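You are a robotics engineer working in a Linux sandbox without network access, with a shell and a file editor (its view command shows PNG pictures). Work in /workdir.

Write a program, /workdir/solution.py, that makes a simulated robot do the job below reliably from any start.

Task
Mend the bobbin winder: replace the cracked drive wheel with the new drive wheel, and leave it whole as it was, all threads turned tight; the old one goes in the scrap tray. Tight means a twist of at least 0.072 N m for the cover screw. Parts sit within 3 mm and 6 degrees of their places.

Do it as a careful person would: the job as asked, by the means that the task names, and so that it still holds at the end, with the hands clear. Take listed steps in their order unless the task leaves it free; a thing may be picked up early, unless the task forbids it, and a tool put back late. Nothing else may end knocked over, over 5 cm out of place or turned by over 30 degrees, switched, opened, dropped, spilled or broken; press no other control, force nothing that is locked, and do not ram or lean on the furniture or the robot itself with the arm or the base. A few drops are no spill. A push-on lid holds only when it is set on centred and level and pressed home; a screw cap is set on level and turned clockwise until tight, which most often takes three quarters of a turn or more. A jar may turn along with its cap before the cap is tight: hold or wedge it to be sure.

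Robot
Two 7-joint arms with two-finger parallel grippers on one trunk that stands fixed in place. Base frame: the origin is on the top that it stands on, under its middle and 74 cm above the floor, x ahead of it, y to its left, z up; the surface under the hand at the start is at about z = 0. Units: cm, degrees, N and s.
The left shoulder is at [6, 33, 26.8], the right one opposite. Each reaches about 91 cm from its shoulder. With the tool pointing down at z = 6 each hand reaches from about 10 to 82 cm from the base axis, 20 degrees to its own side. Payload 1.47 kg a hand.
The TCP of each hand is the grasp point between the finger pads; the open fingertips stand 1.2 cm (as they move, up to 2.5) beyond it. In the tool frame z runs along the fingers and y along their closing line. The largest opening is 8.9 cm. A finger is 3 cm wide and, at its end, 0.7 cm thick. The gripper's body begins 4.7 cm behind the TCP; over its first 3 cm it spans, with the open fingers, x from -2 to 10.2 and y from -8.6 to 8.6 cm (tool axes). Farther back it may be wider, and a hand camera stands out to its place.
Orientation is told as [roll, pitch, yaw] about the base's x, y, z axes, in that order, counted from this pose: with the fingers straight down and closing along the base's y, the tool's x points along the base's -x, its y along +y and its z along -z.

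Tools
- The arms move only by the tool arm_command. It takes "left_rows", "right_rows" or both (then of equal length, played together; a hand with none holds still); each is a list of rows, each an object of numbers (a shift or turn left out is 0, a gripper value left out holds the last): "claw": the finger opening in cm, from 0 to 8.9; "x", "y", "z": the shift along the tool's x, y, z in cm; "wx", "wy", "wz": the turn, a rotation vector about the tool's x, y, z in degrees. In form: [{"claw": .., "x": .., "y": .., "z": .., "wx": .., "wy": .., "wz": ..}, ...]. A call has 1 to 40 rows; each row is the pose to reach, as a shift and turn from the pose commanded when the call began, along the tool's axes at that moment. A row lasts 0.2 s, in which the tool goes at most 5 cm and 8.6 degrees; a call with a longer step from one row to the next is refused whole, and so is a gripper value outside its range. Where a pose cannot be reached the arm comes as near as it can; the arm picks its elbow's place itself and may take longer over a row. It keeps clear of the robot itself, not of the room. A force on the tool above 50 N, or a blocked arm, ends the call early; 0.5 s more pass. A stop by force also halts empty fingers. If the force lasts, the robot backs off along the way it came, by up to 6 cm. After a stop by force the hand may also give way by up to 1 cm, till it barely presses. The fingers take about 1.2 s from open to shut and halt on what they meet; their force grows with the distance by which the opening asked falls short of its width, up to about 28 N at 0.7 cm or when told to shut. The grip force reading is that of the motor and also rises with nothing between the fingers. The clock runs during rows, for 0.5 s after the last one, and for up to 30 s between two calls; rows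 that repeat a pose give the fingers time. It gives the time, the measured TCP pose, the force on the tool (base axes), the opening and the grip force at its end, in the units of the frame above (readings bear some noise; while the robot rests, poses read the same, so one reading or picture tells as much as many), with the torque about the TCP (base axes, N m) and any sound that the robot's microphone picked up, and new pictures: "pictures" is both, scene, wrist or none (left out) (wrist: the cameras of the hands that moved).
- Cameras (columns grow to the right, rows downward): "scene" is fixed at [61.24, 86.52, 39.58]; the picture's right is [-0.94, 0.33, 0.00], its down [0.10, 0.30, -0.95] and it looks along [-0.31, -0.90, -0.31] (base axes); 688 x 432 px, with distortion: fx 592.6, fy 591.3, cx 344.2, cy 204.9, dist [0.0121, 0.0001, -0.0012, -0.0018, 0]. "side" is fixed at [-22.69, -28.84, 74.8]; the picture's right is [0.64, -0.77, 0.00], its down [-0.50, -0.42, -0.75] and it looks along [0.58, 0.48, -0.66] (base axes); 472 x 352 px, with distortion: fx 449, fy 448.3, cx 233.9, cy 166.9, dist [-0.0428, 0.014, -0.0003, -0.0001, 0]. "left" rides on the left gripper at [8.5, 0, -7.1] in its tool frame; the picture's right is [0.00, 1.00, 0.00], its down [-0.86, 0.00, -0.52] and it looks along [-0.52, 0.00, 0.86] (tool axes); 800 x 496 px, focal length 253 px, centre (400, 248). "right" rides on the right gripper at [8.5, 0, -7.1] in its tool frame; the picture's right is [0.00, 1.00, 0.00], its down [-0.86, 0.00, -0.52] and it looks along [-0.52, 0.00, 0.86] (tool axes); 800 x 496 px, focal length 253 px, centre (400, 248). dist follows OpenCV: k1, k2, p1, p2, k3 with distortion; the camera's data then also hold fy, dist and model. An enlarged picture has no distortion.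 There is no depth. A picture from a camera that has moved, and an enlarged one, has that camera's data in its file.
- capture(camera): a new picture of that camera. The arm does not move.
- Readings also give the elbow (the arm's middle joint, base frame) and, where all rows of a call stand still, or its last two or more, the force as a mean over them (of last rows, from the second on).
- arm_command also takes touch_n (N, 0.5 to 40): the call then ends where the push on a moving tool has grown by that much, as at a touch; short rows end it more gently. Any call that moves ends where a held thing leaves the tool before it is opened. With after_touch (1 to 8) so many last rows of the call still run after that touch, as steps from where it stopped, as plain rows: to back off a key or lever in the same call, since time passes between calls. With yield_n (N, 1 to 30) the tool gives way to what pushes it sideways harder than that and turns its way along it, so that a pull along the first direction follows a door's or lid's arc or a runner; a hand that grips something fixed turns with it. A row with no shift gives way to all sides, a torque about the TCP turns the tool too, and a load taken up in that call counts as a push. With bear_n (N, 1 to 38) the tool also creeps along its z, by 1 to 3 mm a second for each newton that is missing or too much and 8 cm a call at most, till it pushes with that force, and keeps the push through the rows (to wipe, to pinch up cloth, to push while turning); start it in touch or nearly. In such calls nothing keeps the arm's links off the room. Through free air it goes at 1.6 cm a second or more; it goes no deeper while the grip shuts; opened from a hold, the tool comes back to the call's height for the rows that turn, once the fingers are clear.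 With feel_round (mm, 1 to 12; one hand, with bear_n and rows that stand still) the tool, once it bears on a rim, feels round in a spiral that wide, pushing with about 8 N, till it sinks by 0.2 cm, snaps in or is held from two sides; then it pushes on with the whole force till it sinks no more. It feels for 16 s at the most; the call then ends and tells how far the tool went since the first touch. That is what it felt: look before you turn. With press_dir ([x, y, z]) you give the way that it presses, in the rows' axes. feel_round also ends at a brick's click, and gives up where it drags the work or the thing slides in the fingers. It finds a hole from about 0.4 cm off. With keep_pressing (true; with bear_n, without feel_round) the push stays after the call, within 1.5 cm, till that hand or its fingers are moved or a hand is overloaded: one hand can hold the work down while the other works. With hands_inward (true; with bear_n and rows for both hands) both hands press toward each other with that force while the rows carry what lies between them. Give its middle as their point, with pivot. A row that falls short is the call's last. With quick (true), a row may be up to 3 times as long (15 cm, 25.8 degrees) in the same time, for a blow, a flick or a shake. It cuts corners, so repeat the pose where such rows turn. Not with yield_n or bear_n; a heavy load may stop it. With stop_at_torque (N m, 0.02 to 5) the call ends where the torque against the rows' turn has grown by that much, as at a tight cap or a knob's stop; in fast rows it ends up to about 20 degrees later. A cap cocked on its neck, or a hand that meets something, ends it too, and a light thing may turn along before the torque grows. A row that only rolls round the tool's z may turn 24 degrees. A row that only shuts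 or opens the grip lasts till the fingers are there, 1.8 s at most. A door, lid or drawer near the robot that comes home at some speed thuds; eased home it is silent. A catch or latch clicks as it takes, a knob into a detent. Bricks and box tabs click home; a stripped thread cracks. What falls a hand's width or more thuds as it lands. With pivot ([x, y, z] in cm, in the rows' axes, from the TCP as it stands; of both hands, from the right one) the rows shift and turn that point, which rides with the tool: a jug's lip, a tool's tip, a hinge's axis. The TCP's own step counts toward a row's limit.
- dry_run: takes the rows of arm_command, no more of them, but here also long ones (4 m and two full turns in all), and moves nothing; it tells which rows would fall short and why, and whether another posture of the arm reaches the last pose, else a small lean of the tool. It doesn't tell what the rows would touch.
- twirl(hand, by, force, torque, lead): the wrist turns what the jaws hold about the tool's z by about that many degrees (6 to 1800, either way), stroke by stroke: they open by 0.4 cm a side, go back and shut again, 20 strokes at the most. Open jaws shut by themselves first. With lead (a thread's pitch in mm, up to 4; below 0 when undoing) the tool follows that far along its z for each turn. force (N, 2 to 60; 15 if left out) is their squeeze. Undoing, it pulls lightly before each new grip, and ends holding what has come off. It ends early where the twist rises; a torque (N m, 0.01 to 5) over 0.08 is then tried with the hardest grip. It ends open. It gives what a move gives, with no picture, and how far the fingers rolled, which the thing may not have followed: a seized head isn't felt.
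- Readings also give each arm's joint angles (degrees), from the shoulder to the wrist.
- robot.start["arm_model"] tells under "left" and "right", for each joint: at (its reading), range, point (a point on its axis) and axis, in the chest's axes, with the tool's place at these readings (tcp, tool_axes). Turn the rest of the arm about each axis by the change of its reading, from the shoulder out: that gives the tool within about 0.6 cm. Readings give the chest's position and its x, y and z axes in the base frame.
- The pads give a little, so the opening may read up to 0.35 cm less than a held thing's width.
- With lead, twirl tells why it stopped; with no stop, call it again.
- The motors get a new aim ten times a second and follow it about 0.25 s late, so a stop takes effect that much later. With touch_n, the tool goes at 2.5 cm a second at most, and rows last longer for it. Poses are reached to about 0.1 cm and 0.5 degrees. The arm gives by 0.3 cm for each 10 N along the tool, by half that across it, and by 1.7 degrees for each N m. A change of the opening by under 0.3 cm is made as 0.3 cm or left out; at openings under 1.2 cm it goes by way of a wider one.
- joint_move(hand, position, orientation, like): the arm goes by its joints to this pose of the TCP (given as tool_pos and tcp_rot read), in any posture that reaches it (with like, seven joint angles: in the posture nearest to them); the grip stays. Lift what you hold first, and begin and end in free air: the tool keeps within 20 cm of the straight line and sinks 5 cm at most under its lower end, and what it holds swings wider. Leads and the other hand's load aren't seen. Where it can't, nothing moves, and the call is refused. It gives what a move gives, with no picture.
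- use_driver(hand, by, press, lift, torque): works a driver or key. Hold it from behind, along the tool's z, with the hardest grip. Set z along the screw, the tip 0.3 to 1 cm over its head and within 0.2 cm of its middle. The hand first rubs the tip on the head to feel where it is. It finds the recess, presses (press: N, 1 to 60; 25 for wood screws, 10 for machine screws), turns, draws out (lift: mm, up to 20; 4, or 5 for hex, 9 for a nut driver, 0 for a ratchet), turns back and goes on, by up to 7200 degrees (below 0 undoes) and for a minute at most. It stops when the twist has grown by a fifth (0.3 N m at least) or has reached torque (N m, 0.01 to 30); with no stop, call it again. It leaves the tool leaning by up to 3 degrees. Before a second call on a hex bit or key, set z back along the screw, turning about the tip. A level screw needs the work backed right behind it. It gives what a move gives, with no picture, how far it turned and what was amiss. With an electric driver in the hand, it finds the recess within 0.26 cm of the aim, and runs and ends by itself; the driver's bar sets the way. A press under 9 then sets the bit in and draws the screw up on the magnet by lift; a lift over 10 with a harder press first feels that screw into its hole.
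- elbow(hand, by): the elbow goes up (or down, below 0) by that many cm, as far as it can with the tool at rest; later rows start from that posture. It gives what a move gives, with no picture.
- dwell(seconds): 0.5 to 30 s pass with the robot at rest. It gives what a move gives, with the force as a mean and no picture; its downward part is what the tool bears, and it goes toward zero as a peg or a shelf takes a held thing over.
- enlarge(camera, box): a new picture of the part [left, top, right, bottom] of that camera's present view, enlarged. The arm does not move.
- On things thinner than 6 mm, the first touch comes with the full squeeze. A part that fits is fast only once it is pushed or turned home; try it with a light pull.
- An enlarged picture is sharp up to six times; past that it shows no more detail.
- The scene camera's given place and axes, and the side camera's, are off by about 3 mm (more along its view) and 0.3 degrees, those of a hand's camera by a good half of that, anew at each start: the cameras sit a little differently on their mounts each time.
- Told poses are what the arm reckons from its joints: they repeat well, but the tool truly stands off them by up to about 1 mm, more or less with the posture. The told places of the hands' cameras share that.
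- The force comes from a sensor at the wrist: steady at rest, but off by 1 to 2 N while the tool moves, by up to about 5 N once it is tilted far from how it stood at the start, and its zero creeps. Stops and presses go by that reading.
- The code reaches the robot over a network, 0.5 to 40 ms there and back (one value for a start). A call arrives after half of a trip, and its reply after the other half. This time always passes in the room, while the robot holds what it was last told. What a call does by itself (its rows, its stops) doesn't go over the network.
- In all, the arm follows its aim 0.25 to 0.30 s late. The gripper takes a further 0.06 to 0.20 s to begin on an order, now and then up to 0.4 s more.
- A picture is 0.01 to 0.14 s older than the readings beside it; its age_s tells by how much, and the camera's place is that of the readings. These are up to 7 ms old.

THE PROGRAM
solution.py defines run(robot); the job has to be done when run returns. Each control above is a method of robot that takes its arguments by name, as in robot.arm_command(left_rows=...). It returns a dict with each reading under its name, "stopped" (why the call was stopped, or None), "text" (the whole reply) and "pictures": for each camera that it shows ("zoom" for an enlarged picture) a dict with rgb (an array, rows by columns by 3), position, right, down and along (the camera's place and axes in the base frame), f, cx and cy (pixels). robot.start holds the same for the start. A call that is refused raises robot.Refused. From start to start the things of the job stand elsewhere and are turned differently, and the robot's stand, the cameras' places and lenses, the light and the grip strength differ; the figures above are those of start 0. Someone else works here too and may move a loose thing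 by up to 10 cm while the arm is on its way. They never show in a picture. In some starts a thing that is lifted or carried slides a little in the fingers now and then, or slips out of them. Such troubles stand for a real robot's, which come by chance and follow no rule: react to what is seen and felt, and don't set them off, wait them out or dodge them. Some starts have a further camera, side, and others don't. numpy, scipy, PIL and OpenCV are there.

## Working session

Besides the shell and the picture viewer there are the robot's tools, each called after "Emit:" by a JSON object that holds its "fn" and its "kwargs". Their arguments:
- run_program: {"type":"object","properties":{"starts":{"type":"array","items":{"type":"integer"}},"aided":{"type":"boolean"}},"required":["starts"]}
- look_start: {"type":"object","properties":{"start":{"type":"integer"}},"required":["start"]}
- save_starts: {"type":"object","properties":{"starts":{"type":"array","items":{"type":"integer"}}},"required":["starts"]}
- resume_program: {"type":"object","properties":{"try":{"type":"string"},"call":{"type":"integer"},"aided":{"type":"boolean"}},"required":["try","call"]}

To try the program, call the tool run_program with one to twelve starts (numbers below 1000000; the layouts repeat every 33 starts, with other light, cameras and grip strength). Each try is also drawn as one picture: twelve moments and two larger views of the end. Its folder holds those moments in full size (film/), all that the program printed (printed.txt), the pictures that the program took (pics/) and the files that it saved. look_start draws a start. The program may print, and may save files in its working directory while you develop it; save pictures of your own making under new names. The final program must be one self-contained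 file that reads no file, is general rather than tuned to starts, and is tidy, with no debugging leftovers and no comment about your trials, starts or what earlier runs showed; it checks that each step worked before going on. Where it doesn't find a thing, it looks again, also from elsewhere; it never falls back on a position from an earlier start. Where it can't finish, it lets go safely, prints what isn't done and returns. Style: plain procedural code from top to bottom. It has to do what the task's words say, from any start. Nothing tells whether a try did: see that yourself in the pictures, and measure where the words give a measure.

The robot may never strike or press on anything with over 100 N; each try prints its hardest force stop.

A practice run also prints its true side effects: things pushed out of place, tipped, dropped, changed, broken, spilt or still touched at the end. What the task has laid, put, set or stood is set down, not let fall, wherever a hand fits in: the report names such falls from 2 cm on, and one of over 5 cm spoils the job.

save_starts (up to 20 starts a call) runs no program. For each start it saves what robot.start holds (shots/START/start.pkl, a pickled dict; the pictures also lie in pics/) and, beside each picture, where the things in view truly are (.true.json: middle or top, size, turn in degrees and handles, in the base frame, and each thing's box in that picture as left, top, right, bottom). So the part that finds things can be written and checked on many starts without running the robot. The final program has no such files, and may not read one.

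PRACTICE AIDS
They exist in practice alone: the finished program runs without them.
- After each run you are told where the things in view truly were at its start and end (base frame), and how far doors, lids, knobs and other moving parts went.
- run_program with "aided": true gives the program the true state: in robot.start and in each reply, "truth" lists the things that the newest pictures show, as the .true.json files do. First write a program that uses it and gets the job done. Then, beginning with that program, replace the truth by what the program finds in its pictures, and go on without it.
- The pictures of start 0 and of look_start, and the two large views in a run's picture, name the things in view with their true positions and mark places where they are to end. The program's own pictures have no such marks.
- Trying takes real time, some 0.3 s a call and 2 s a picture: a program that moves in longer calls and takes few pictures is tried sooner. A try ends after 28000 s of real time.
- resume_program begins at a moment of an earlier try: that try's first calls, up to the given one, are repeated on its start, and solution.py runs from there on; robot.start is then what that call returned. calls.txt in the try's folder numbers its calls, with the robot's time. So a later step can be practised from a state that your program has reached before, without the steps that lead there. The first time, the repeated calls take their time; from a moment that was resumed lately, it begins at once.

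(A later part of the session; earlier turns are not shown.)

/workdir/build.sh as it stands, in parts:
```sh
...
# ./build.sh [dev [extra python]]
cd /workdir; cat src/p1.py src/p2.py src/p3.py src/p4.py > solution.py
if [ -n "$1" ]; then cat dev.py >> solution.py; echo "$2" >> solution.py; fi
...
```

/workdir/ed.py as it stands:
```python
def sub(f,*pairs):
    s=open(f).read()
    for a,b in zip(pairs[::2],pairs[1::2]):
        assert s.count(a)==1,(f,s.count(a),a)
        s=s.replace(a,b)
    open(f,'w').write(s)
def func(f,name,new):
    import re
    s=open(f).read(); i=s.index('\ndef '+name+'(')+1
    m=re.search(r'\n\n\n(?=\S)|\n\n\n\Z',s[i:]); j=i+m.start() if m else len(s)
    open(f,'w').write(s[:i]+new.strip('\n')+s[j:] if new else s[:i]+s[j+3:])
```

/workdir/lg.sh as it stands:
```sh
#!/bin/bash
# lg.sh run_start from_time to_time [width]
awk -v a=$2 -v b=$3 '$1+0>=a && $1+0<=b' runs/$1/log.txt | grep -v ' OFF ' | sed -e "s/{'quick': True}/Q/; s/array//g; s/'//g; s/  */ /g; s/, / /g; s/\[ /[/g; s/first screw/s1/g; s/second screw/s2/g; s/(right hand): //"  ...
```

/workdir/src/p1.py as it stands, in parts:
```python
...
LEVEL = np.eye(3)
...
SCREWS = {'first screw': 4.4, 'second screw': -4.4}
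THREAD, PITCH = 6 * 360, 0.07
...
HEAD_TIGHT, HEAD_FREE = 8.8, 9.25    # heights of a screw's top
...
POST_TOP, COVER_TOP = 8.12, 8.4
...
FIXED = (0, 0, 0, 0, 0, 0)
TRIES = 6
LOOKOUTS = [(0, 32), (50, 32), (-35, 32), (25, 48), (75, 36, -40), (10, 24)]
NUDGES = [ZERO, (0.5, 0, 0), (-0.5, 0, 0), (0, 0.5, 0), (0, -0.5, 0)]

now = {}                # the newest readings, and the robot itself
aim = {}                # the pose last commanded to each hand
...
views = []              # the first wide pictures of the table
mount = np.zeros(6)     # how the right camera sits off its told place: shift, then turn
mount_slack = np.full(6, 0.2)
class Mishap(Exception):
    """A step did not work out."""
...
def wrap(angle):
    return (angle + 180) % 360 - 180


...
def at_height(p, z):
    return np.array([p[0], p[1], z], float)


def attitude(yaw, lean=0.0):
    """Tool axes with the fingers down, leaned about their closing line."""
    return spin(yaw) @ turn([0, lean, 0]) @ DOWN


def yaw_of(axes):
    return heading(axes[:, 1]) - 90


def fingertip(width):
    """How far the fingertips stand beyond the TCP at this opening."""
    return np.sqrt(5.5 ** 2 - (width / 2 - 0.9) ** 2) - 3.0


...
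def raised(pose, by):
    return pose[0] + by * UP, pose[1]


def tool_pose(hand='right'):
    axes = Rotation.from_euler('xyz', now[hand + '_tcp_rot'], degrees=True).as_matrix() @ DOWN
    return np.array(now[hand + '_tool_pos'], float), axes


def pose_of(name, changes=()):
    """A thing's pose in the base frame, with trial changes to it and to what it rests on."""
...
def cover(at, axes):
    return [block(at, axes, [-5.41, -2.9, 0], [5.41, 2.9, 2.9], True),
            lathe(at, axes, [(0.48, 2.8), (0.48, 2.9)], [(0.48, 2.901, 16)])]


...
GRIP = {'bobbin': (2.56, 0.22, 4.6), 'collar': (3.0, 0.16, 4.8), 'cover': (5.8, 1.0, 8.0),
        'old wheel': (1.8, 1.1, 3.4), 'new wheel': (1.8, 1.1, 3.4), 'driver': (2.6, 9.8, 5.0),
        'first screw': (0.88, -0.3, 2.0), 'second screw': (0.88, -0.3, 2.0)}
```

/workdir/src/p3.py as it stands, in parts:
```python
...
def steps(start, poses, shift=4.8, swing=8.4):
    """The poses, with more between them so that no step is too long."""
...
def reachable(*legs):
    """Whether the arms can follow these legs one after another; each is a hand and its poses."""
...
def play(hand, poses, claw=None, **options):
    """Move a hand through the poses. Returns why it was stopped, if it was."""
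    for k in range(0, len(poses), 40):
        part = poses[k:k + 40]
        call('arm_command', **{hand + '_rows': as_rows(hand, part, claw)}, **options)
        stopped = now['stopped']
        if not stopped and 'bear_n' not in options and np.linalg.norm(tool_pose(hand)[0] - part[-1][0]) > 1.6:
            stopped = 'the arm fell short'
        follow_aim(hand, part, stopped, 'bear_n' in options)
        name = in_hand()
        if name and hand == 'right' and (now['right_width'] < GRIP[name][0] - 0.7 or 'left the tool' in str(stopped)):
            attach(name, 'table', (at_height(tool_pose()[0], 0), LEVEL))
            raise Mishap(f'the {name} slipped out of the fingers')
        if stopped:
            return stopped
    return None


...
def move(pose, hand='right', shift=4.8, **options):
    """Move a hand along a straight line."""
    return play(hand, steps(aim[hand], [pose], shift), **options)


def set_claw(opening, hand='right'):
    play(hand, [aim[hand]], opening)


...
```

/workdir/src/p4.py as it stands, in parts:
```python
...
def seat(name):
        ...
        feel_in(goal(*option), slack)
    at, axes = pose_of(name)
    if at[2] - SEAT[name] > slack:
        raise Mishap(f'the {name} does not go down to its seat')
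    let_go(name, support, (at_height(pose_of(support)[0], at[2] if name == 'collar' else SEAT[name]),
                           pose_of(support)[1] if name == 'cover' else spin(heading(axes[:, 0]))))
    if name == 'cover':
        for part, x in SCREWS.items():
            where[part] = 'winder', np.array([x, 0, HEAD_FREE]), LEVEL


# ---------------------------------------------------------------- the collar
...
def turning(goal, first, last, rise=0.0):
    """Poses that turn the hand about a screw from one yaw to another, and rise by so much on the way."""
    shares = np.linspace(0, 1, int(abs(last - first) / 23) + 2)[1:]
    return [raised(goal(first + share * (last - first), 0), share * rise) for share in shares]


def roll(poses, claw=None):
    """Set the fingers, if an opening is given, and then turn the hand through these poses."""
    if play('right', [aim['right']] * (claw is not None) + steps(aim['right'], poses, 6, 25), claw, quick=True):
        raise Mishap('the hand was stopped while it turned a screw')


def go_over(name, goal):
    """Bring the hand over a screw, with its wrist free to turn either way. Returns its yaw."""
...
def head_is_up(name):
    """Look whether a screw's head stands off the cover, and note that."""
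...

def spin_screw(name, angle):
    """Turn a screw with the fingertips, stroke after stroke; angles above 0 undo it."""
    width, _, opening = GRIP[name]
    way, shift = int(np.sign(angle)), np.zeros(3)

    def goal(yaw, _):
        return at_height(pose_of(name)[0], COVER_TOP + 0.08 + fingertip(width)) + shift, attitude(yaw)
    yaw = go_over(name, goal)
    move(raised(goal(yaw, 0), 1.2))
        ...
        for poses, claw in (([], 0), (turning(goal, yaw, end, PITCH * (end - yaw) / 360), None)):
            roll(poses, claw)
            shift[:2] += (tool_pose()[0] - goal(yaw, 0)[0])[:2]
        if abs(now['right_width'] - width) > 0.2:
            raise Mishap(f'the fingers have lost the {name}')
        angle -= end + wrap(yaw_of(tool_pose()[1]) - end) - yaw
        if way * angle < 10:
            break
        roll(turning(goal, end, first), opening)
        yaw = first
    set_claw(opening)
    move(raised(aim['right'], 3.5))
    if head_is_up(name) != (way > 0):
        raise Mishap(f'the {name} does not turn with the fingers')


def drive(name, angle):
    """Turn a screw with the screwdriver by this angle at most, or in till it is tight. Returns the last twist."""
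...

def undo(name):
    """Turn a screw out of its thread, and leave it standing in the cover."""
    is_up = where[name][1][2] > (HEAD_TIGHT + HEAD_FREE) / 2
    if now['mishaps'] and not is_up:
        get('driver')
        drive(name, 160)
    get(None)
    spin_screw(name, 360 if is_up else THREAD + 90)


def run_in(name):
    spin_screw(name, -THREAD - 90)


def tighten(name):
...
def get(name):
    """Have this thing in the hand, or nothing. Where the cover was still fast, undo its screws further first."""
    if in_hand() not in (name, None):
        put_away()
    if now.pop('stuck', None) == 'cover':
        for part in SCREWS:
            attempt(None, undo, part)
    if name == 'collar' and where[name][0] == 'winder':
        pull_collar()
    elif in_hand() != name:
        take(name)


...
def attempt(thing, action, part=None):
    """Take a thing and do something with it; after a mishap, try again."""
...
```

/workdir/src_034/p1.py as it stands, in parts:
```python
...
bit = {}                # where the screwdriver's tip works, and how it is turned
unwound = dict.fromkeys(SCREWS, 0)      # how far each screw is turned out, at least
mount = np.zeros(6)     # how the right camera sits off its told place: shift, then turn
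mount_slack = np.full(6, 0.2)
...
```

Emit:
{"fn": "run_program", "kwargs": {"starts": [4,15,16,18], "aided": true}}

```text
start 4: the program ran to its end; ended at 680 s after 567 calls; force stops 0; side effects: none; picture: runs/043_start4/film.png
truly, at the start (base frame, cm): bobbin winder middle [26.6, -24.9, 5.5], turned 7.0 degrees; new drive wheel middle [43.4, -45.5, 1.1], turned -72.0 degrees; wheel cover middle [23.6, -25.3, 6.9], turned 7.0 degrees; bobbin middle [23.6, -25.3, 10.0], turned 7.0 degrees; cover screw middle [19.3, -25.9, 8.0], turned 7.0 degrees; cover screw middle [28.0, -24.7, 8.0], turned 7.0 degrees; bobbin collar middle [23.6, -25.3, 9.0], turned 7.0 degrees; scrap top [12.9, -6.0, 0.4], turned -13.0 degrees; leaflet middle [51.4, -1.7, 13.3], turned -37.0 degrees; cross screwdriver middle [57.4, -30.6, 7.8], turned -41.0 degrees
truly, at the end (base frame, cm): bobbin winder middle [26.5, -25.1, 5.5], turned 9.0 degrees; new drive wheel middle [23.6, -25.5, 6.9], turned -20.0 degrees; wheel cover middle [23.5, -25.5, 6.9], turned 8.0 degrees; bobbin middle [23.5, -25.5, 10.0], turned 17.0 degrees; cover screw middle [19.2, -26.2, 8.0], turned 33.0 degrees; cover screw middle [27.9, -24.9, 8.0], turned 152.0 degrees; bobbin collar middle [23.6, -25.5, 9.0], turned 62.0 degrees; cracked drive wheel middle [12.9, -5.9, 1.5], turned 55.0 degrees; scrap top [12.9, -6.0, 0.4], turned -13.0 degrees; scrap tray middle [12.9, -6.0, 1.1], turned -13.0 degrees; cross screwdriver middle [57.2, -30.7, 7.8], turned -2.0 degrees; leaflet middle [51.4, -1.7, 13.3], turned -37.0 degrees
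The bobbin winder is mended.
t 680.3 cpu 26

start 15: the program ran to its end; ended at 685 s after 588 calls; force stops 0; side effects: none; picture: runs/043_start15/film.png
truly, at the start (base frame, cm): bobbin winder middle [24.1, -23.5, 5.5], turned 11.0 degrees; new drive wheel middle [29.3, -44.9, 1.1], turned 14.0 degrees; wheel cover middle [21.2, -24.1, 6.9], turned 11.0 degrees; bobbin middle [21.2, -24.1, 10.0], turned 11.0 degrees; cover screw middle [16.9, -24.9, 8.0], turned 11.0 degrees; cover screw middle [25.5, -23.2, 8.0], turned 11.0 degrees; bobbin collar middle [21.2, -24.0, 9.0], turned 11.0 degrees; scrap top [9.3, -11.3, 0.4], turned -47.0 degrees; leaflet middle [44.3, 7.7, 13.3], turned -54.0 degrees; cross screwdriver middle [52.9, -29.9, 7.8], turned -38.0 degrees
truly, at the end (base frame, cm): bobbin winder middle [24.2, -23.6, 5.5], turned 11.0 degrees; new drive wheel middle [21.2, -24.2, 6.9], turned 70.0 degrees; wheel cover middle [21.3, -24.2, 6.9], turned 12.0 degrees; bobbin middle [21.2, -24.2, 10.0], turned 23.0 degrees; cover screw middle [16.9, -25.0, 8.0], turned 123.0 degrees; cover screw middle [25.5, -23.3, 8.0], turned 51.0 degrees; bobbin collar middle [21.2, -24.2, 9.0], turned 175.0 degrees; cracked drive wheel middle [9.3, -11.4, 1.5], turned 58.0 degrees; scrap top [9.3, -11.2, 0.4], turned -47.0 degrees; scrap tray middle [9.3, -11.2, 1.1], turned -47.0 degrees; cross screwdriver middle [52.8, -29.7, 7.8], turned 4.0 degrees; leaflet middle [44.3, 7.7, 13.3], turned -54.0 degrees
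The bobbin winder is mended.
t 685.4 cpu 28

start 16: the program ran to its end; ended at 605 s after 443 calls; force stops 0; side effects: none; picture: runs/043_start16/film.png
truly, at the start (base frame, cm): bobbin winder middle [20.0, -18.9, 5.5], turned -92.0 degrees; new drive wheel middle [35.0, -32.3, 1.1], turned 44.0 degrees; wheel cover middle [20.1, -15.9, 6.9], turned -92.0 degrees; bobbin middle [20.1, -15.9, 10.0], turned -92.0 degrees; cover screw middle [20.3, -11.5, 8.0], turned -92.0 degrees; cover screw middle [19.9, -20.3, 8.0], turned -92.0 degrees; bobbin collar middle [20.1, -15.9, 9.0], turned -92.0 degrees; scrap top [26.7, 8.9, 0.4], turned -70.0 degrees; leaflet middle [54.6, -9.0, 13.3], turned -42.0 degrees; cross screwdriver middle [50.2, -32.8, 7.8], turned -51.0 degrees; scrap tray middle [26.7, 8.9, 1.1], turned -70.0 degrees
truly, at the end (base frame, cm): bobbin winder middle [20.1, -19.0, 5.5], turned -93.0 degrees; new drive wheel middle [20.3, -15.9, 6.9], turned 107.0 degrees; wheel cover middle [20.3, -15.9, 6.9], turned -93.0 degrees; bobbin middle [35.1, -17.9, 0.6], turned -114.0 degrees; cover screw middle [20.5, -11.6, 8.0], turned -14.0 degrees; cover screw middle [20.1, -20.4, 8.0], turned 0.0 degrees; bobbin collar middle [31.6, -10.9, 0.5], turned 58.0 degrees; cracked drive wheel middle [26.8, 8.7, 1.5], turned -97.0 degrees; scrap top [26.7, 8.9, 0.4], turned -70.0 degrees; scrap tray middle [26.7, 8.9, 1.1], turned -70.0 degrees; leaflet middle [54.6, -9.0, 13.3], turned -42.0 degrees; cross screwdriver middle [50.2, -32.8, 7.8], turned -51.0 degrees
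Trying again: the hand was stopped while it turned a screw.
  t 516.5 step 11
Trying again: the hand was stopped while it turned a screw.
  t 547.2 step 11
Trying again: the hand was stopped while it turned a screw.
  t 574.7 step 11
Stopped: the hand was stopped while it turned a screw. Not done: run the second screw in; tighten the first screw; tighten the second screw; put the screwdriver back; put the collar on; press the collar home; put the bobbin on.
t 605.0 cpu 20

start 18: the program ran to its end; ended at 581 s after 506 calls; force stops 0; side effects: none; picture: runs/043_start18/film.png
truly, at the start (base frame, cm): bobbin winder middle [27.3, -23.9, 5.5], turned -105.0 degrees; new drive wheel middle [9.7, -16.5, 1.1], turned -28.0 degrees; wheel cover middle [28.1, -21.0, 6.9], turned -105.0 degrees; bobbin middle [28.1, -21.0, 10.0], turned -105.0 degrees; cover screw middle [29.3, -16.8, 8.0], turned -105.0 degrees; cover screw middle [26.9, -25.3, 8.0], turned -105.0 degrees; bobbin collar middle [28.1, -21.0, 9.0], turned -105.0 degrees; scrap top [20.9, -2.6, 0.4], turned 34.0 degrees; cross screwdriver middle [24.0, -46.9, 7.8], turned -89.0 degrees; leaflet middle [49.9, -17.9, 13.3], turned -90.0 degrees; scrap tray middle [20.9, -2.6, 1.1], turned 34.0 degrees
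truly, at the end (base frame, cm): bobbin winder middle [27.3, -23.9, 5.5], turned -105.0 degrees; new drive wheel middle [28.1, -21.0, 6.9], turned -62.0 degrees; wheel cover middle [28.2, -21.0, 6.9], turned -105.0 degrees; bobbin middle [33.2, -8.1, 0.6], turned -85.0 degrees; cover screw middle [29.2, -16.8, 8.5], turned 29.0 degrees; cover screw middle [26.9, -25.3, 8.0], turned -22.0 degrees; bobbin collar middle [36.1, -47.0, 0.5], turned -57.0 degrees; cracked drive wheel middle [21.0, -2.6, 1.5], turned -96.0 degrees; scrap top [21.0, -2.6, 0.4], turned 34.0 degrees; cross screwdriver middle [24.1, -47.0, 7.8], turned 169.0 degrees; leaflet middle [49.9, -17.9, 13.3], turned -90.0 degrees; scrap tray middle [21.0, -2.6, 1.1], turned 34.0 degrees
Trying again: the fingers have lost the second screw.
  t 173.9 step 5
Trying again: the hand was stopped while it turned a screw.
  t 499.0 step 10
Trying again: the hand was stopped while it turned a screw.
  t 525.9 step 10
Trying again: the hand was stopped while it turned a screw.
  t 541.5 step 10
Stopped: the hand was stopped while it turned a screw. Not done: run the first screw in; run the second screw in; tighten the first screw; tighten the second screw; put the screwdriver back; put the collar on; press the collar home; put the bobbin on.
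t 580.9 cpu 19
```

```bash
cd /workdir; cat > fs.sh <<'E'
#!/bin/bash
# compact view: fs.sh run t0 t1 [width]
./lg.sh $1 $2 $3 400 | grep -v " fit " | sed -E 's/\[hardest.*//; s/^ *([0-9]+)\.[0-9]/\1/; s/touch_n: /t/; s/stopped in row/row/; s/ T / T/; s/ w / w/; s/ el / e/; s/ J7 / J/; s/\(held \((.*)\)\)/h\1/' | cut -c1-${4:-170}
E
chmod +x fs.sh; ./fs.sh 043_start16 495 522; echo; ./fs.sh 043_start18 484 505;  ./fs.sh 043_start18 160 175
```

```text
497 #362 r 12 Q [20.47 -11.57 11.01] [0.1 -0.1 0.3] F [-0.1 0.9 0.4] T-0.02 w1.96 e54 J-110 
498 #363 r 1 Q [20.46 -11.63 10.99] [0.0 0.0 0.3] F [0.4 -2.0 0.3] T-0.02 w0.88 e54 J-111 
501 #364 r 11 Q [20.47 -11.62 10.94] [0.1 0.0 119.8] F [-3.4 1.0 1.3] T-0.03 w0.88 e53 J100 
504 #365 r 12 Q [20.46 -11.61 10.99] [0.1 0.0 0.0] F [0.2 0.7 0.0] T-0.02 w1.96 e53 J-110 
505 #366 r 1 Q [20.45 -11.63 10.97] [0.1 0.0 0.0] F [0.2 -0.5 0.1] T-0.03 w0.88 e53 J-110 
509 #367 r 11 Q [20.49 -11.64 10.93] [0.1 0.1 120.0] F [0.9 2.4 -0.1] T-0.02 w0.88 e53 J100 
512 #368 r 12 Q [20.57 -11.61 11.14] [0.1 -0.1 -0.2] F [0.3 1.2 0.1] T-0.02 w1.96 e53 J-110 
513 #369 r 1 Q [20.58 -11.62 11.22] [0.1 -0.1 -0.2] F [0.5 1.1 2.1] T-0.03 w0.0 e53 J-110 
516 #370 r 9 Q [20.54 -11.59 11.22] [0.2 0.0 -173.7] F [0.2 1.1 1.2] T-0.02 w0.0 e54 J42 row 8 the held thing left the tool; the commanded pose is now the measured one 
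516 #370 MISHAP <run_path>.Mishap: the hand was stopped while it turned a screw
516 #372 truth [(in winder [20.1 -19.0 5.5] -93.0 0) (ive wheel [20.3 -15.9 6.9] 107.0 0) (eel cover [20.3 -15.9 6.9] -93.0 0) (bobbin [35.1 -17.9 0.6] -114.0 0) (ver scr
518 #373 r 1 [20.54 -11.61 11.11] [0.2 0.0 -173.6] F [0.0 0.8 -0.4] T-0.02 w3.0 e54 J42 
521 #374 r 2 {t10} [20.55 -11.61 16.11] [0.1 0.0 -173.7] F [0.0 0.9 -0.2] T-0.03 w3.0 e52 J42 

484 #431 r 11 Q [26.91 -25.31 10.98] [-0.1 0.0 79.9] F [0.6 -0.8 -0.5] T0.0 w0.89 e48 J93 
488 #432 r 12 Q [26.87 -25.33 11.03] [0.0 0.2 -39.7] F [0.1 -0.6 -0.5] T0.0 w1.97 e51 J-112 
489 #433 r 1 Q [26.93 -25.26 11.01] [0.0 0.1 -40.0] F [0.7 0.3 -0.6] T-0.01 w0.89 e51 J-112 
492 #434 r 11 Q [26.93 -25.27 11.0] [-0.1 0.1 79.8] F [0.1 -0.5 -0.8] T0.0 w0.89 e47 J92 
495 #435 r 12 Q [26.95 -25.28 11.07] [-0.2 0.0 -39.9] F [0.5 -0.4 -0.4] T0.0 w1.97 e51 J-112 
496 #436 r 1 Q [26.94 -25.29 11.06] [-0.1 0.0 -39.9] F [-0.6 -0.7 -0.1] T-0.01 w0.89 e51 J-112 
499 #437 r 10 Q [26.99 -25.26 11.23] [0.0 0.2 162.4] F [-0.1 -0.2 0.4] T-0.02 w0.0 e50 J22 row 8 the held thing left the tool; the commanded pose is now the measured one 
499 #437 MISHAP <run_path>.Mishap: the hand was stopped while it turned a screw
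499 #439 truth [(in winder [27.3 -23.9 5.5] -105.0 0) (ive wheel [28.1 -21.0 6.9] -62.0 0) (eel cover [28.2 -21.0 7.0] -105.0 0) (bobbin [33.2 -8.1 0.6] -85.0 0) (ver scr
500 #440 r 1 [26.99 -25.26 11.22] [0.0 0.2 162.5] F [-0.3 -0.5 -0.6] T-0.01 w3.0 e50 J22 
502 #441 r 2 {t10} [26.96 -25.27 16.22] [0.0 0.2 162.4] F [-0.3 -0.6 -0.7] T0.0 w3.0 e48 J22 
504 #445 r 7 Q [27.0 -25.27 14.58] [0.0 0.0 -139.9] F [-0.1 -0.4 -0.7] T-0.01 w1.99 e50 J-25 
504 #446 measured winder True [28.09 -21.01 0.02] -105.2 [8.93 9.35] [(in winder [27.3 -23.9 5.5] -105.0 0) (ive wheel [28.1 -21.0 6.9] -62.0 0) (eel cover [28.2 -21.0 7.
160 #132 r 1 [29.26 -16.74 12.14] [0.2 0.0 -140.0] F [-0.2 -0.2 -0.5] T0.0 w1.97 e55 J-1 
162 #133 r 11 {t3} [29.25 -16.77 10.92] [0.2 0.1 -140.0] F [-0.5 -0.2 0.4] T0.01 w1.97 e55 J-1 row 10 TOUCH 
163 #136 r 1 [29.23 -16.8 11.02] [0.2 0.1 -140.0] F [-0.6 0.0 -0.4] T0.0 w1.97 e55 J-1 
164 #137 r 1 Q [29.25 -16.81 11.01] [-0.3 0.0 -140.0] F [-0.4 -1.0 0.0] T-0.02 w0.89 e55 J-1 
166 #138 r 6 Q [29.27 -16.82 11.03] [-0.1 0.1 -19.7] F [-0.2 0.0 -0.3] T0.01 w0.89 e54 J-109 
169 #139 r 12 Q [29.26 -16.85 11.03] [0.3 -0.2 99.8] F [-0.7 -0.6 -0.2] T0.0 w1.97 e55 J107 
171 #140 r 1 Q [29.27 -16.85 11.08] [0.2 -0.2 99.8] F [-1.4 -0.3 0.4] T0.0 w0.89 e55 J107 
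173 #141 r 11 Q [29.28 -16.71 11.29] [0.1 -0.2 -19.8] F [-1.8 0.3 4.3] T-0.01 w0.0 e54 J-109 
173 #141 MISHAP <run_path>.Mishap: the fingers have lost the s2
173 #143 truth [(in winder [27.3 -23.9 5.5] -105.0 0) (ive wheel [9.7 -16.5 1.1] -28.0 0) (eel cover [28.1 -21.1 7.0] -105.0 0) (bobbin [33.2 -8.1 0.6] -85.0 0) (ver scre
```

```bash
cd /workdir && python3 - <<'E'
from ed import *
func('src/p4.py','roll','''
def roll(poses, claw=None):
    """Set the fingers, if an opening is given, and then turn the hand through these poses."""
    stopped = play('right', [aim['right']] * (claw is not None) + steps(aim['right'], poses, 6, 25), claw, quick=True)
    if stopped and SLIPPED not in stopped:
        raise Mishap('the hand was stopped while it turned a screw')
''')
func('src/p4.py','spin_screw','''
def spin_screw(name, target):
    """Turn a screw with the fingertips, stroke after stroke, until it is unwound by the target angle."""
    width, _, opening = GRIP[name]
    way, shift = 1 if target > 0 else -1, np.zeros(3)

    def goal(yaw, _):
        return at_height(pose_of(name)[0], COVER_TOP + fingertip(opening)) + shift, attitude(yaw)
    yaw = go_over(name, goal)
    move(raised(goal(yaw, 0), 1.3))
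    move(raised(goal(yaw, 0), -0.4), shift=0.15, touch_n=3)
    shift[2] = aim['right'][0][2] - 0.02 - goal(yaw, 0)[0][2]
    if abs(shift[2]) > 0.25:
        raise Mishap(f'the fingers do not get down round the {name}')
    first, last = (yaw + side * next((by for by in (120, 90, 60, 30)
                                      if reachable(('right', turning(goal, yaw, yaw + side * (by + 10))))), 0)
                   for side in (-way, way))
    for _ in range(40):
        end = yaw + way * np.clip(way * (target - unwound[name]), 0, way * (last - yaw))
        for poses, claw in (([], 0), (turning(goal, yaw, end, PITCH * (end - yaw) / 360), None)):
            roll(poses, claw)
            held = abs(now['right_width'] - width) < 0.2
            shift[:2] += held * (tool_pose()[0] - goal(yaw, 0)[0])[:2]
        unwound[name] += (end + wrap(yaw_of(tool_pose()[1]) - end) - yaw) * (1 if held else 0.5)
        if way * (target - unwound[name]) < 20:
            break
        start = end + wrap(yaw_of(aim['right'][1]) - (yaw + end) / 2) - (end - yaw) / 2
        roll([raised(pose, 0.2) for pose in turning(goal, start, first)] + [goal(first, 0)], opening)
        yaw = first
    set_claw(opening)
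    move(raised(aim['right'], 3.5))
    if head_is_up(name) != (way > 0):
        unwound[name] = 0 if way > 0 else THREAD
        raise Mishap(f'the {name} does not turn with the fingers')
''')
func('src/p4.py','undo','''
def undo(name):
    """Turn a screw out of its thread, and leave it standing in the cover. A stiff one needs the screwdriver first."""
    if now['mishaps'] and not unwound[name]:
        get('driver')
        drive(name, 160)
        get(None)
    spin_screw(name, THREAD + 120)
''')
func('src/p4.py','run_in','''
def run_in(name):
    spin_screw(name, -60)
''')
sub('src/p4.py',"""        unwound[name] += (end + wrap(yaw_of(tool_pose()[1]) - end) - yaw) * (1 if held else 0.5)
""","""        end = (yaw + end) / 2 + wrap(yaw_of(tool_pose()[1]) - (yaw + end) / 2)
        unwound[name] += (end - yaw) * (1 if held else 0.5)
""","        start = end + wrap(yaw_of(aim['right'][1]) - (yaw + end) / 2) - (end - yaw) / 2\n","","turning(goal, start, first)","turning(goal, end, first)",
"""            attempt(None, undo, part)
""","""            unwound[part] -= 360
            attempt(None, undo, part)
""","""np.array([x, 0, HEAD_FREE]), LEVEL
""","""np.array([x, 0, HEAD_FREE]), LEVEL
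            unwound[part] = THREAD
""")
sub('src/p3.py',"'left the tool' in","SLIPPED in")
sub('src/p1.py',"TRIES = 6\n","TRIES = 6\nSLIPPED = 'left the tool'           # how the robot tells that the fingers have lost a thing\n","mount = np.zeros(6) ","unwound = dict.fromkeys(SCREWS, 0)      # how far each screw is turned out\nmount = np.zeros(6) ")
E
./build.sh dev "TRIES=4"; grep -h HEAD runs/043_*/log.txt | sed -e "s/array//g; s/'//g; s/  */ /g; s/, / /g; s/(ver screw \[[^ ]* [^ ]* //g" | cut -c1-100; grep STEP runs/043_start15/log.txt | awk '{printf "%d %s | ", $1, $5}'; echo; ./fs.sh 043_start15 515 580 | grep -v "measured" | sed -E 's/ r ([0-9]+) (Q |\{t[0-9]+\} )?\[[^]]*\] \[[^ ]* [^ ]* ([^]]*)\]/ n\1 y\3/' | head -60
```

```text
1528 solution.py
 168.7 #135 HEAD first screw [0. 0. 0.3] 1.55 [8.0] 11.0 0) 8.5] 81.0 0)]
 251.9 #179 HEAD second screw [-0.04 0. 0.22] 1.44 [8.5] 88.0 0) 8.5] 81.0 0)]
 475.6 #409 HEAD first screw [ 0.02 -0.04 -0.22] 2.03 [8.5] 137.0 0) 8.0] 64.0 0)]
 558.0 #453 HEAD second screw [ 0.02 -0.04 -0.14] 1.85 [8.0] 134.0 0) 8.0] 65.0 0)]
 164.8 #124 HEAD first screw [-0.02 0.02 0.26] 1.69 [8.0] -92.0 0) 8.5] -28.0 0)]
 247.8 #167 HEAD second screw [-0.04 0.02 0.22] 1.51 [8.5] -2.0 0) 8.5] -28.0 0)]
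 433.6 #331 HEAD first screw [-0.04 -0.04 -0.22] 1.88 [8.5] 20.0 0) 8.0] 0.0 0)]
 155.8 #126 HEAD first screw [ 0. -0.02 0.3 ] 1.67 [8.0] -105.0 0) 8.5] -9.0 0)]
 307.0 #244 HEAD second screw [-0.02 0. 0.3 ] 1.65 [8.5] 29.0 0) 8.5] -9.0 0)]
 168.2 #131 HEAD first screw [0. 0. 0.26] 1.53 [8.0] 7.0 0) 8.5] 74.0 0)]
 251.8 #175 HEAD second screw [0. 0.04 0.3 ] 1.53 [8.5] 70.0 0) 8.5] 75.0 0)]
 469.7 #389 HEAD first screw [ 0.04 0.02 -0.26] 2.01 [8.5] 54.0 0) 8.0] 167.0 0)]
 552.5 #433 HEAD second screw [ 0. 0.02 -0.22] 1.83 [8.0] 52.0 0) 8.0] 167.0 0)]
0 survey | 12 calibrate | 25 park | 44 park | 86 undo | 168 undo | 251 park | 274 wheel | 295 wheel | 327 seat | 393 run_in | 475 run_in | 558 tighten | 595 tighten | 616 seat | 634 seat | 656 press_collar | 663 seat | 
515 #433 n1 y-19.8 F [-1.0 -2.5 0.3] T0.01 w0.86 e18 J-77 
517 #434 n11 y99.8 F [-0.5 -1.4 0.4] T0.01 w0.86 e18 J163 
521 #435 n12 y-19.6 F [-0.2 -0.4 -0.1] T0.0 w2.02 e18 J-77 
522 #436 n1 y-20.2 F [0.0 -0.6 0.3] T0.0 w0.86 e18 J-77 
525 #437 n11 y99.6 F [0.1 2.6 0.4] T0.01 w0.86 e18 J164 
528 #438 n12 y-19.8 F [-0.3 -0.4 0.7] T0.0 w1.94 e18 J-77 
529 #439 n1 y-19.8 F [-0.6 -1.7 0.7] T0.01 w0.86 e18 J-77 
532 #440 n11 y99.7 F [-0.2 -0.8 0.7] T-0.02 w0.86 e18 J163 
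535 #441 n12 y-19.8 F [-0.2 -0.5 0.1] T0.01 w1.94 e18 J-76 
537 #442 n1 y-19.8 F [-0.5 -1.2 0.5] T0.01 w0.86 e18 J-76 
540 #443 n11 y99.7 F [1.1 -0.7 -1.1] T0.0 w0.86 e18 J163 
544 #444 n12 y-20.3 F [-0.3 -0.4 0.3] T0.01 w1.94 e18 J-77 
546 #445 n1 y-20.3 F [0.8 2.3 0.4] T0.01 w0.86 e18 J-77 
548 #446 n11 y99.9 F [-0.4 2.2 0.4] T0.01 w0.86 e18 J163 
552 #447 n12 y-19.7 F [-0.2 -0.3 0.5] T0.0 w1.94 e19 J-78 
553 #448 n1 y-19.7 F [-0.3 -0.5 0.3] T-0.01 w0.86 e19 J-78 
556 #449 n10 y132.0 F [-0.8 -0.6 0.3] T0.02 w0.86 e19 J131 
557 #450 n1 y132.0 F [-0.1 -0.5 0.5] T0.0 w2.02 e19 J131 
558 #451 n1 y132.0 F [-0.2 -0.3 0.8] T0.0 w2.02 e22 J132 
558 #453 HEAD s2 [0.02 -0.04 -0.14] 1.85 [(ver screw [16.9 -25.0 8.0] 134.0 0) (ver screw [25.5 -23.3 8.0] 65.0 0)]
558 #453 STEP driver tighten (s1,)
561 #456 n11 y139.6 F [-0.2 -0.3 0.2] T0.0 w5.0 e35 J92 
563 #457 elbow [12.01 -38.5 55.41]
564 #460 n1 y140.0 F [-0.1 0.5 0.5] T0.0 w5.0 e55 J56 
564 #462 n1 y140.1 F [-0.5 -0.6 0.7] T0.0 w5.0 e55 J58 
567 #463 n11 y140.1 F [0.0 -0.2 0.3] T0.01 w5.0 e53 J64 
568 #464 n1 y140.1 F [-0.2 -0.8 0.6] T0.0 w2.59 e53 J64 
571 #465 n10 y140.1 F [-0.2 -0.6 -0.5] T-0.01 w2.59 e55 J59 h[52.85 -29.76 5.21] 
574 #468 n9 y-160.2 F [0.0 -0.4 0.1] T0.0 w2.59 e43 J39 h[25.6  -23.17 12.38] 
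575 #469 elbow [-9.81 -47.19 47.58]
576 #471 elbow [-9.81 -47.3 47.61]
578 #474 n7 y-120.1 F [-0.2 -0.4 -0.1] T0.0 w2.59 e47 J-17 h[25.31 -23.16 10. ] 
```

```bash
cd /workdir && for s in 4 15 16 18; do echo == $s; grep -h POSTS runs/043_start$s/log.txt | python3 -c "
import sys,re
for l in sys.stdin:
    v=[[float(x) for x in g.replace(',',' ').split()] for g in re.findall(r'\[(.*?)\]',l)]
    print(l.split()[0],*[','.join('%d'%round(100*x) for x in g) for g in v[:4]],v[4],v[5])
"; done
```

```text
== 4
350.5 0,-5,-25 0,-6,-23 -14,-4 10,-1 [1.96, 1.97] [0.0, 0.0]
352.6 0,-3,-20 0,-5,-18 -14,-4 10,-3 [1.95, 1.97] [0.0, 0.0]
354.1 -1,-5,-9 -1,-5,-7 -14,-6 10,-3 [1.96, 1.89] [0.0, 0.0]
355.6 0,-3,9 0,-5,7 -21,-4 10,-1 [1.89, 1.88] [0.0, 0.0]
357.6 -1,5,-20 -1,4,-17 -14,-4 10,0 [1.99, 1.88] [0.0, 0.0]
359.7 -2,-6,-17 -2,-7,-16 -12,-4 10,-1 [1.94, 1.93] [0.0, 0.0]
361.8 2,1,-22 2,1,-20 -12,-4 10,-1 [1.99, 1.95] [0.0, 0.0]
363.2 2,3,-5 3,1,-5 -16,-4 9,-1 [1.97, 1.91] [0.0, 0.0]
365.3 -1,2,-7 -1,0,-10 -26,-6 10,-1 [1.94, 1.89] [0.0, 0.0]
366.8 -2,-1,-3 -2,0,-2 -12,-4 10,-1 [1.98, 1.97] [0.0, 0.0]
368.2 -1,0,9 -1,0,11 -10,-4 10,-1 [1.98, 1.95] [0.0, 0.0]
369.7 -4,-23,19 -5,-12,22 -20,-9 0,-14 [1.64, 1.95] [6.0, 0.0]
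371.8 -4,-22,-30 -5,-12,-28 -7,-7 0,-14 [1.9, 1.87] [0.0, 0.0]
373.8 -2,-4,-13 -2,-1,-15 -18,-9 0,-12 [1.91, 1.87] [0.0, 0.0]
375.3 -4,-4,-1 -4,-2,-3 -20,-9 0,-12 [1.94, 1.85] [0.0, 0.0]
376.8 -3,-5,4 -4,-2,7 -6,-7 1,-12 [1.98, 1.92] [0.0, 0.0]
378.3 -4,-3,15 -4,-2,19 -9,-6 0,-7 [1.93, 1.91] [0.0, 0.0]
379.7 -4,-5,30 -4,-4,28 -7,-10 14,-9 [1.89, 2.21] [0.0, 2.0]
== 15
354.7 -16,-14,-23 -16,-14,-22 -10,3 -4,-9 [1.67, 1.99] [0.0, 0.0]
356.6 3,3,-19 3,2,-16 -10,4 -6,-9 [1.73, 1.92] [0.0, 0.0]
358.6 -3,0,-20 -3,-1,-18 -10,3 -3,-9 [1.7, 1.92] [0.0, 0.0]
360.0 -4,-1,-9 -3,-1,-7 -12,4 -6,-7 [1.7, 1.89] [0.0, 0.0]
361.3 -4,-2,2 -4,-3,5 -10,3 -4,-9 [1.71, 1.93] [0.0, 0.0]
362.7 -4,-2,15 -4,-2,17 -12,4 -4,-6 [1.73, 1.95] [0.0, 0.0]
364.1 -5,-3,27 -5,-4,28 -6,-3 -1,-4 [1.74, 1.93] [0.0, 0.0]
365.4 20,-4,42 20,-1,44 -7,-6 0,-6 [1.82, 1.95] [0.0, 0.0]
367.5 21,-9,-26 20,-2,-16 3,-3 3,-4 [1.85, 1.95] [1.0, 1.0]
369.4 4,-1,-23 5,-2,-8 3,-3 4,-6 [1.83, 2.08] [1.0, 1.0]
370.8 3,2,-6 4,0,8 3,-4 -16,-4 [1.87, 1.65] [1.0, 5.0]
372.8 4,1,-25 4,-1,-11 1,-4 -7,-6 [1.86, 2.02] [1.0, 1.0]
374.1 5,1,-15 6,0,0 3,-4 -7,-4 [1.82, 2.03] [1.0, 1.0]
375.5 4,2,-5 5,1,10 6,-3 -7,-3 [1.83, 2.06] [1.0, 1.0]
376.9 2,1,21 3,0,33 20,14 -12,-4 [1.34, 1.86] [12.0, 0.0]
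378.9 4,-2,-27 4,-2,-12 -14,-1 -9,-3 [1.74, 1.92] [1.0, 1.0]
380.9 1,6,-23 1,4,-8 -12,-1 -7,-1 [1.84, 1.94] [1.0, 1.0]
382.2 -24,3,-7 -23,0,10 -14,-1 -10,0 [1.81, 2.01] [1.0, 1.0]
383.6 -23,3,-1 -23,0,16 -12,-6 -10,-1 [1.84, 1.87] [1.0, 2.0]
384.9 -18,2,24 -18,1,37 -21,0 -14,0 [1.66, 1.85] [0.0, 1.0]
386.3 -14,1,35 -13,0,49 -16,3 -14,-1 [1.65, 1.83] [1.0, 0.0]
== 16
334.7 -9,-13,-19 -3,-13,-25 -6,-15 7,7 [1.84, 1.79] [0.0, 0.0]
336.7 2,5,-26 -2,5,-24 -6,-14 7,9 [1.88, 1.78] [0.0, 0.0]
338.8 2,-6,-14 0,-6,-13 -6,-16 7,7 [1.82, 1.77] [0.0, 0.0]
340.2 2,-6,-3 1,-6,-1 -6,-18 7,6 [1.87, 1.72] [0.0, 0.0]
341.6 2,-6,12 1,-6,10 -6,-16 4,-1 [1.84, 1.7] [0.0, 0.0]
343.0 2,-7,20 1,-7,23 -3,-15 4,-1 [1.83, 1.71] [0.0, 0.0]
344.4 3,-7,32 1,-7,34 0,-12 1,-6 [1.84, 1.84] [0.0, 0.0]
== 18
405.9 -2,4,-23 -1,4,-23 -10,-16 4,1 [2.04, 2.06] [0.0, 0.0]
407.9 -2,-7,-23 -2,-7,-23 -10,-16 4,1 [2.02, 2.01] [0.0, 0.0]
410.6 0,1,-12 0,1,-16 -10,-16 6,0 [2.05, 2.05] [0.0, 0.0]
412.0 -1,1,-4 0,0,-4 -10,-16 4,1 [1.97, 2.1] [0.0, 0.0]
413.4 -1,1,9 0,1,8 -9,-12 4,1 [1.93, 2.09] [0.0, 0.0]
414.8 0,-4,24 0,-4,23 1,-10 6,0 [1.93, 2.05] [0.0, 0.0]
416.1 0,-3,36 1,-3,35 -1,-10 -1,-3 [2.11, 2.04] [0.0, 0.0]
```

```bash
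cd /workdir && ./fs.sh 043_start15 363 390 | grep " r " ; ./fs.sh 043_start4 366 372 | grep " r "; grep -c . runs/043_start15/log.txt;  ./fs.sh 043_start15 0 700 | grep " r \|elbow" | awk '{for(i=1;i<=NF;i++) if($i ~ /^e[0-9]+$/){e=substr($i,2)+0; if((e-p)^2>30){printf "%s:%d ",$1,e; p=e}}} /elbow/{printf "E "}'
```

```text
364 #301 r 3 [21.04 -24.06 9.25] [-0.2 0.0 -169.1] F [0.2 -0.4 -0.5] T0.0 w5.8 e40 J48 h[20.97 -23.93 6.14] 
365 #305 r 3 [21.01 -24.07 9.1] [-0.2 0.0 -169.1] F [0.2 -0.1 -1.4] T-0.01 w5.8 e40 J48 h[20.94 -23.94 5.99] 
367 #309 r 6 [21.05 -24.07 9.75] [0.1 0.1 -169.3] F [0.0 -0.6 -0.5] T0.01 w5.8 e40 J48 h[20.99 -23.95 6.64] 
369 #313 r 6 [21.2 -24.13 9.67] [0.1 -0.2 -168.7] F [-3.5 -0.7 0.7] T0.01 w5.8 e40 J48 h[21.12 -24.01 6.56] 
370 #317 r 3 [21.19 -24.17 9.51] [0.2 -0.2 -168.7] F [-2.8 -1.3 0.0] T0.03 w5.8 e40 J48 h[21.11 -24.06 6.4 ] 
372 #321 r 6 [21.2 -24.15 9.7] [0.1 -0.1 -168.7] F [-4.0 -1.0 0.8] T-0.02 w5.8 e40 J48 h[21.13 -24.03 6.59] 
374 #325 r 3 [21.18 -24.14 9.6] [0.1 -0.2 -168.7] F [-4.2 -1.2 0.8] T0.0 w5.8 e40 J48 h[21.1  -24.02 6.49] 
375 #329 r 3 [21.2 -24.16 9.49] [0.1 -0.2 -168.7] F [-3.7 -0.9 0.5] T-0.01 w5.8 e40 J48 h[21.12 -24.04 6.38] 
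376 #333 r 3 [21.19 -24.17 9.26] [0.1 0.0 -168.8] F [-3.7 -1.2 -0.5] T0.0 w5.8 e40 J48 h[21.12 -24.05 6.15] 
378 #337 r 6 [21.23 -24.11 9.73] [0.1 -0.1 -168.7] F [-4.0 -1.1 1.2] T0.0 w5.8 e40 J48 h[21.16 -23.99 6.62] 
380 #341 r 6 [21.26 -24.19 9.69] [0.1 -0.2 -168.7] F [-7.8 -2.0 2.1] T0.01 w5.8 e40 J48 h[21.18 -24.07 6.58] 
382 #345 r 3 [21.26 -24.19 9.51] [0.1 -0.3 -168.7] F [-6.9 -2.2 1.3] T0.0 w5.8 e40 J48 h[21.18 -24.08 6.4 ] 
383 #349 r 3 [21.26 -24.2 9.45] [0.1 -0.3 -168.7] F [-7.1 -3.0 2.0] T0.01 w5.8 e40 J48 h[21.18 -24.09 6.34] 
384 #353 r 3 [21.29 -24.18 9.21] [0.1 0.0 -168.7] F [-6.3 -2.0 -0.2] T-0.01 w5.8 e40 J48 h[21.22 -24.06 6.1 ] 
386 #357 r 3 [21.24 -24.18 9.11] [0.1 0.0 -168.7] F [-6.8 -2.2 0.1] T-0.01 w5.8 e40 J48 h[21.17 -24.06 6. ] 
389 #361 r 12 [21.25 -24.16 9.01] [0.1 -0.1 -168.7] F [-10.0 -3.1 6.2] T0.04 w5.8 e40 J48 h[21.18 -24.04 5.9 ] 
366 #306 r 3 [23.55 -25.4 9.56] [-0.3 0.2 -172.5] F [0.0 -0.5 -0.2] T-0.03 w5.79 e48 J11 h[23.55 -25.42 6.44] 
368 #310 r 3 [23.52 -25.41 9.45] [-0.3 0.2 -172.5] F [-0.2 -0.7 -0.6] T-0.02 w5.79 e48 J11 h[23.52 -25.43 6.33] 
369 #314 r 3 [23.52 -25.41 9.33] [-0.3 0.2 -172.5] F [0.2 -0.4 -0.3] T-0.02 w5.79 e48 J11 h[23.52 -25.43 6.21] 
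371 #318 r 6 [23.54 -25.42 9.84] [-0.3 0.2 -172.5] F [-0.1 -0.4 0.0] T-0.02 w5.79 e48 J11 h[23.54 -25.44 6.72] 
528
1:54 14:42 E E E E E 40:57 60:40 E E 76:50 81:56 87:48 E 171:34 E E 174:24 177:17 255:35 E 257:43 E 266:37 270:45 277:36 E 279:43 E 291:53 300:45 E 302:55 310:38 E E 319:44 327:37 331:51 343:39 E E E E 397:50 479:35 E E 481:24 484:17 561:35 E 564:55 574:43 E E E E 602:37 E 619:56 644:42 E E E 666:55 674:41 E E 
```

```bash
cd /workdir && ./lg.sh 043_start4 340 372 200 | grep "fit" | cut -d' ' -f5,9- | sed -n '1,5p;12,$p'; ./lg.sh 043_start15 345 384 200 | grep "fit"| cut -d' ' -f5,9-| sed -n '1,5p;10,13p;19,$p'
```

```text
030_cover {cover: 0.84 all: 0.84} (cover ([0.01 0.01 -0.08 0.18 -0.31 0.12]))
030_cover {cover: 0.84 all: 0.84} (cover ([0.01 0.01 -0.08 0.18 -0.31 0.12]))
030_cover {cover: 0.84 all: 0.84} (cover ([0.01 0.01 -0.08 0.18 -0.31 0.12]))
030_cover {cover: 0.84 all: 0.84} (cover ([0.01 0.01 -0.08 0.18 -0.31 0.12]))
030_cover {cover: 0.84 all: 0.84} (cover ([0.01 0.01 -0.08 0.18 -0.31 0.12]))
030_cover ] {cover: 0.39 all: 0.39} (cover ([0.73 -0.01 0.05 -0.16 -1.66 -0.54]))
030_cover ] {cover: 0.84 all: 0.84} (cover ([0.01 0.01 -0.08 0.18 -0.31 0.12]))
030_cover {cover: 0.55 all: 0.55} (cover ([-0.3  0.04 -0.  0.03 0.86 -0.12]))
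030_cover {cover: 0.84 all: 0.84} (cover ([0.01 0.01 -0.08 0.18 -0.31 0.12]))
030_cover {cover: 0.51 all: 0.51} (cover ([-0.31 0.04 -0.01 -0.05 1.07 -0.33]))
030_cover {cover: 0.84 all: 0.84} (cover ([0.01 0.01 -0.08 0.18 -0.31 0.12]))
030_cover ] {cover: 0.58 all: 0.58} (cover ([-0.09 -0.08 0.27 -0.23 0.24 -0.14]))
030_cover {cover: 0.78 all: 0.78} (cover ([0.01 0.04 -0.02 -0.1  -0.06 -0.09]))
031_winder {winder: 1.0 body: 1.0 cover: 0.86 all: 0.91} (winder ([-0.04 -0.05 -0.  0.04 0.06 -0.08])) (cover ([0.02 -0.03 -0.04 0.03 -0.23 0.17]))
034_winder {winder: 0.98 body: 1.0 cover: 0.87 all: 0.91} (winder ([-0.04 -0.05 -0.  0.04 0.07 -0.09])) (cover ([0.02 -0.03 -0.04 -0.02 -0.21 0.12]))
037_winder {winder: 0.96 body: 0.95 cover: 0.83 all: 0.88} (winder ([-0.05 -0.08 0.01 0.04 0.05 -0.07])) (cover ([-0.01 -0.  -0.04 0.08 -0.22 0.22]))
040_winder {winder: 0.98 body: 0.95 cover: 0.79 all: 0.86} (winder ([-0.05 -0.07 0.01 0.04 0.07 -0.05])) (cover ([-0.01 0.  -0.02 -0.01 0.04 0.09]))
043_winder {winder: 1.0 body: 1.0 cover: 0.89 all: 0.92} (winder ([-0.04 -0.09 -0.02 0.03 0.06 -0.09])) (cover ([-0.02 0.02 -0.01 0.12 -0.25 0.23]))
046_winder {winder: 1.0 body: 1.0 cover: 0.86 all: 0.91} (winder ([-0.06 -0.05 -0.01 0.03 0.12 -0.07])) (cover ([-0.02 -0.03 -0.02 0.09 -0.21 0.2 ]))
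049_winder {winder: 0.96 body: 1.0 cover: 0.9 all: 0.92} (winder ([-0.05 -0.07 -0.01 0.02 0.08 -0.07])) (cover ([-0.01 -0.01 -0.02 0.11 -0.23 0.24]))
052_winder {winder: 1.0 body: 1.0 cover: 0.85 all: 0.9} (winder ([-0.05 -0.05 0.01 0.05 0.04 -0.07])) (cover ([0.01 -0.02 -0.03 -0.03 -0.08 0.1 ]))
055_winder {winder: 0.98 body: 1.0 cover: 0.79 all: 0.86} (winder ([-0.04 -0.05 0.02 0.05 0.05 -0.07])) (cover ([0.02 -0.02 -0.01 -0.07 0.16 0.09]))
058_winder {winder: 0.96 body: 1.0 cover: 0.86 all: 0.9} (winder ([-0.05 -0.07 -0.01 0.03 0.06 -0.05])) (cover ([-0.03 -0.  -0.04 0.09 -0.2  0.24]))
061_winder {winder: 0.98 body: 0.95 cover: 0.87 all: 0.91} (winder ([-0.04 -0.06 0.  0.01 0.08 -0.03])) (cover ([0.01 -0.02 -0.04 0.06 -0.23 0.19]))
064_winder {winder: 0.94 body: 1.0 cover: 0.87 all: 0.9} (winder ([-0.08 -0.22 -0.  0.1  -0.01 0.5 ])) (cover ([-0.02 -0.02 -0.04 -0.02 -0.25 0.41]))
067_winder {winder: 0.96 body: 1.0 cover: 0.9 all: 0.93} (winder ([-0.09 -0.22 -0.01 0.13 -0.05 0.5 ])) (cover ([-0.04 -0.02 -0.03 -0.08 -0.1  0.29]))
030_cover {cover: 0.89 all: 0.89} (cover ([0.03 -0.1  -0.  -0.03 -0.02 0.09]))
030_cover {cover: 0.88 all: 0.88} (cover ([0.03 -0.1  -0.  -0.03 -0.02 0.08]))
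031_winder {winder: 1.0 body: 0.95 cover: 0.9 all: 0.93} (winder ([-0.2  -0.09 -0.03 0.04 -0.05 0.09])) (cover ([-0.01 0.  -0.  0.07 -0.  -0.03]))
034_winder {winder: 0.98 body: 0.91 cover: 0.88 all: 0.91} (winder ([-0.19 -0.08 -0.03 0.08 -0.05 0.03])) (cover ([0.02 0.  0.  0.05 0.01 0. ]))
037_winder {winder: 0.94 body: 1.0 cover: 0.87 all: 0.9} (winder ([-0.19 -0.08 -0.03 0.06 -0.06 0.05])) (cover ([-0.  0.01 -0.01 0.07 -0.06 -0.02]))
052_winder {winder: 0.7 body: 1.0 cover: 0.89 all: 0.85} (winder ([0.02 -0.07 0.01 0.08 0.  0.24])) (cover ([-0.01 -0.01 -0.03 0.04 -0.06 -0.02]))
055_winder {winder: 0.68 body: 1.0 cover: 0.88 all: 0.84} (winder ([0.08 -0.15 -0.02 0.08 0.06 0.4 ])) (cover ([-0.02 0.03 0.01 0.09 -0.75 -0.06]))
058_winder {winder: 0.77 body: 0.9 cover: 0.89 all: 0.87} (winder ([0.05 -0.14 -0.03 0.1  0.02 0.39])) (cover ([-0.03 0.  -0.01 0.05 -0.76 -0. ]))
061_winder {winder: 0.73 body: 0.95 cover: 0.87 all: 0.85} (winder ([0.03 -0.17 -0.02 0.11 0.06 0.38])) (cover ([-0.03 0.02 -0.01 0.08 -0.74 -0.06]))
079_winder {winder: 0.7 body: 0.95 cover: 0.89 all: 0.85} (winder ([0.08 -0.16 -0.  0.08 0.03 0.38])) (cover ([-0.03 0.03 -0.01 0.05 -0.79 0.01]))
082_winder {winder: 0.94 body: 0.95 cover: 0.89 all: 0.91} (winder ([-0.16 -0.16 -0.03 0.1  0.  0.32])) (cover ([-0.02 -0.01 0.01 0.04 -0.74 -0.06]))
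085_winder {winder: 0.98 body: 1.0 cover: 0.89 all: 0.92} (winder ([-0.16 -0.15 -0.02 0.1  0.02 0.35])) (cover ([-0.02 -0.02 -0.  0.02 -0.78 -0.05]))
```

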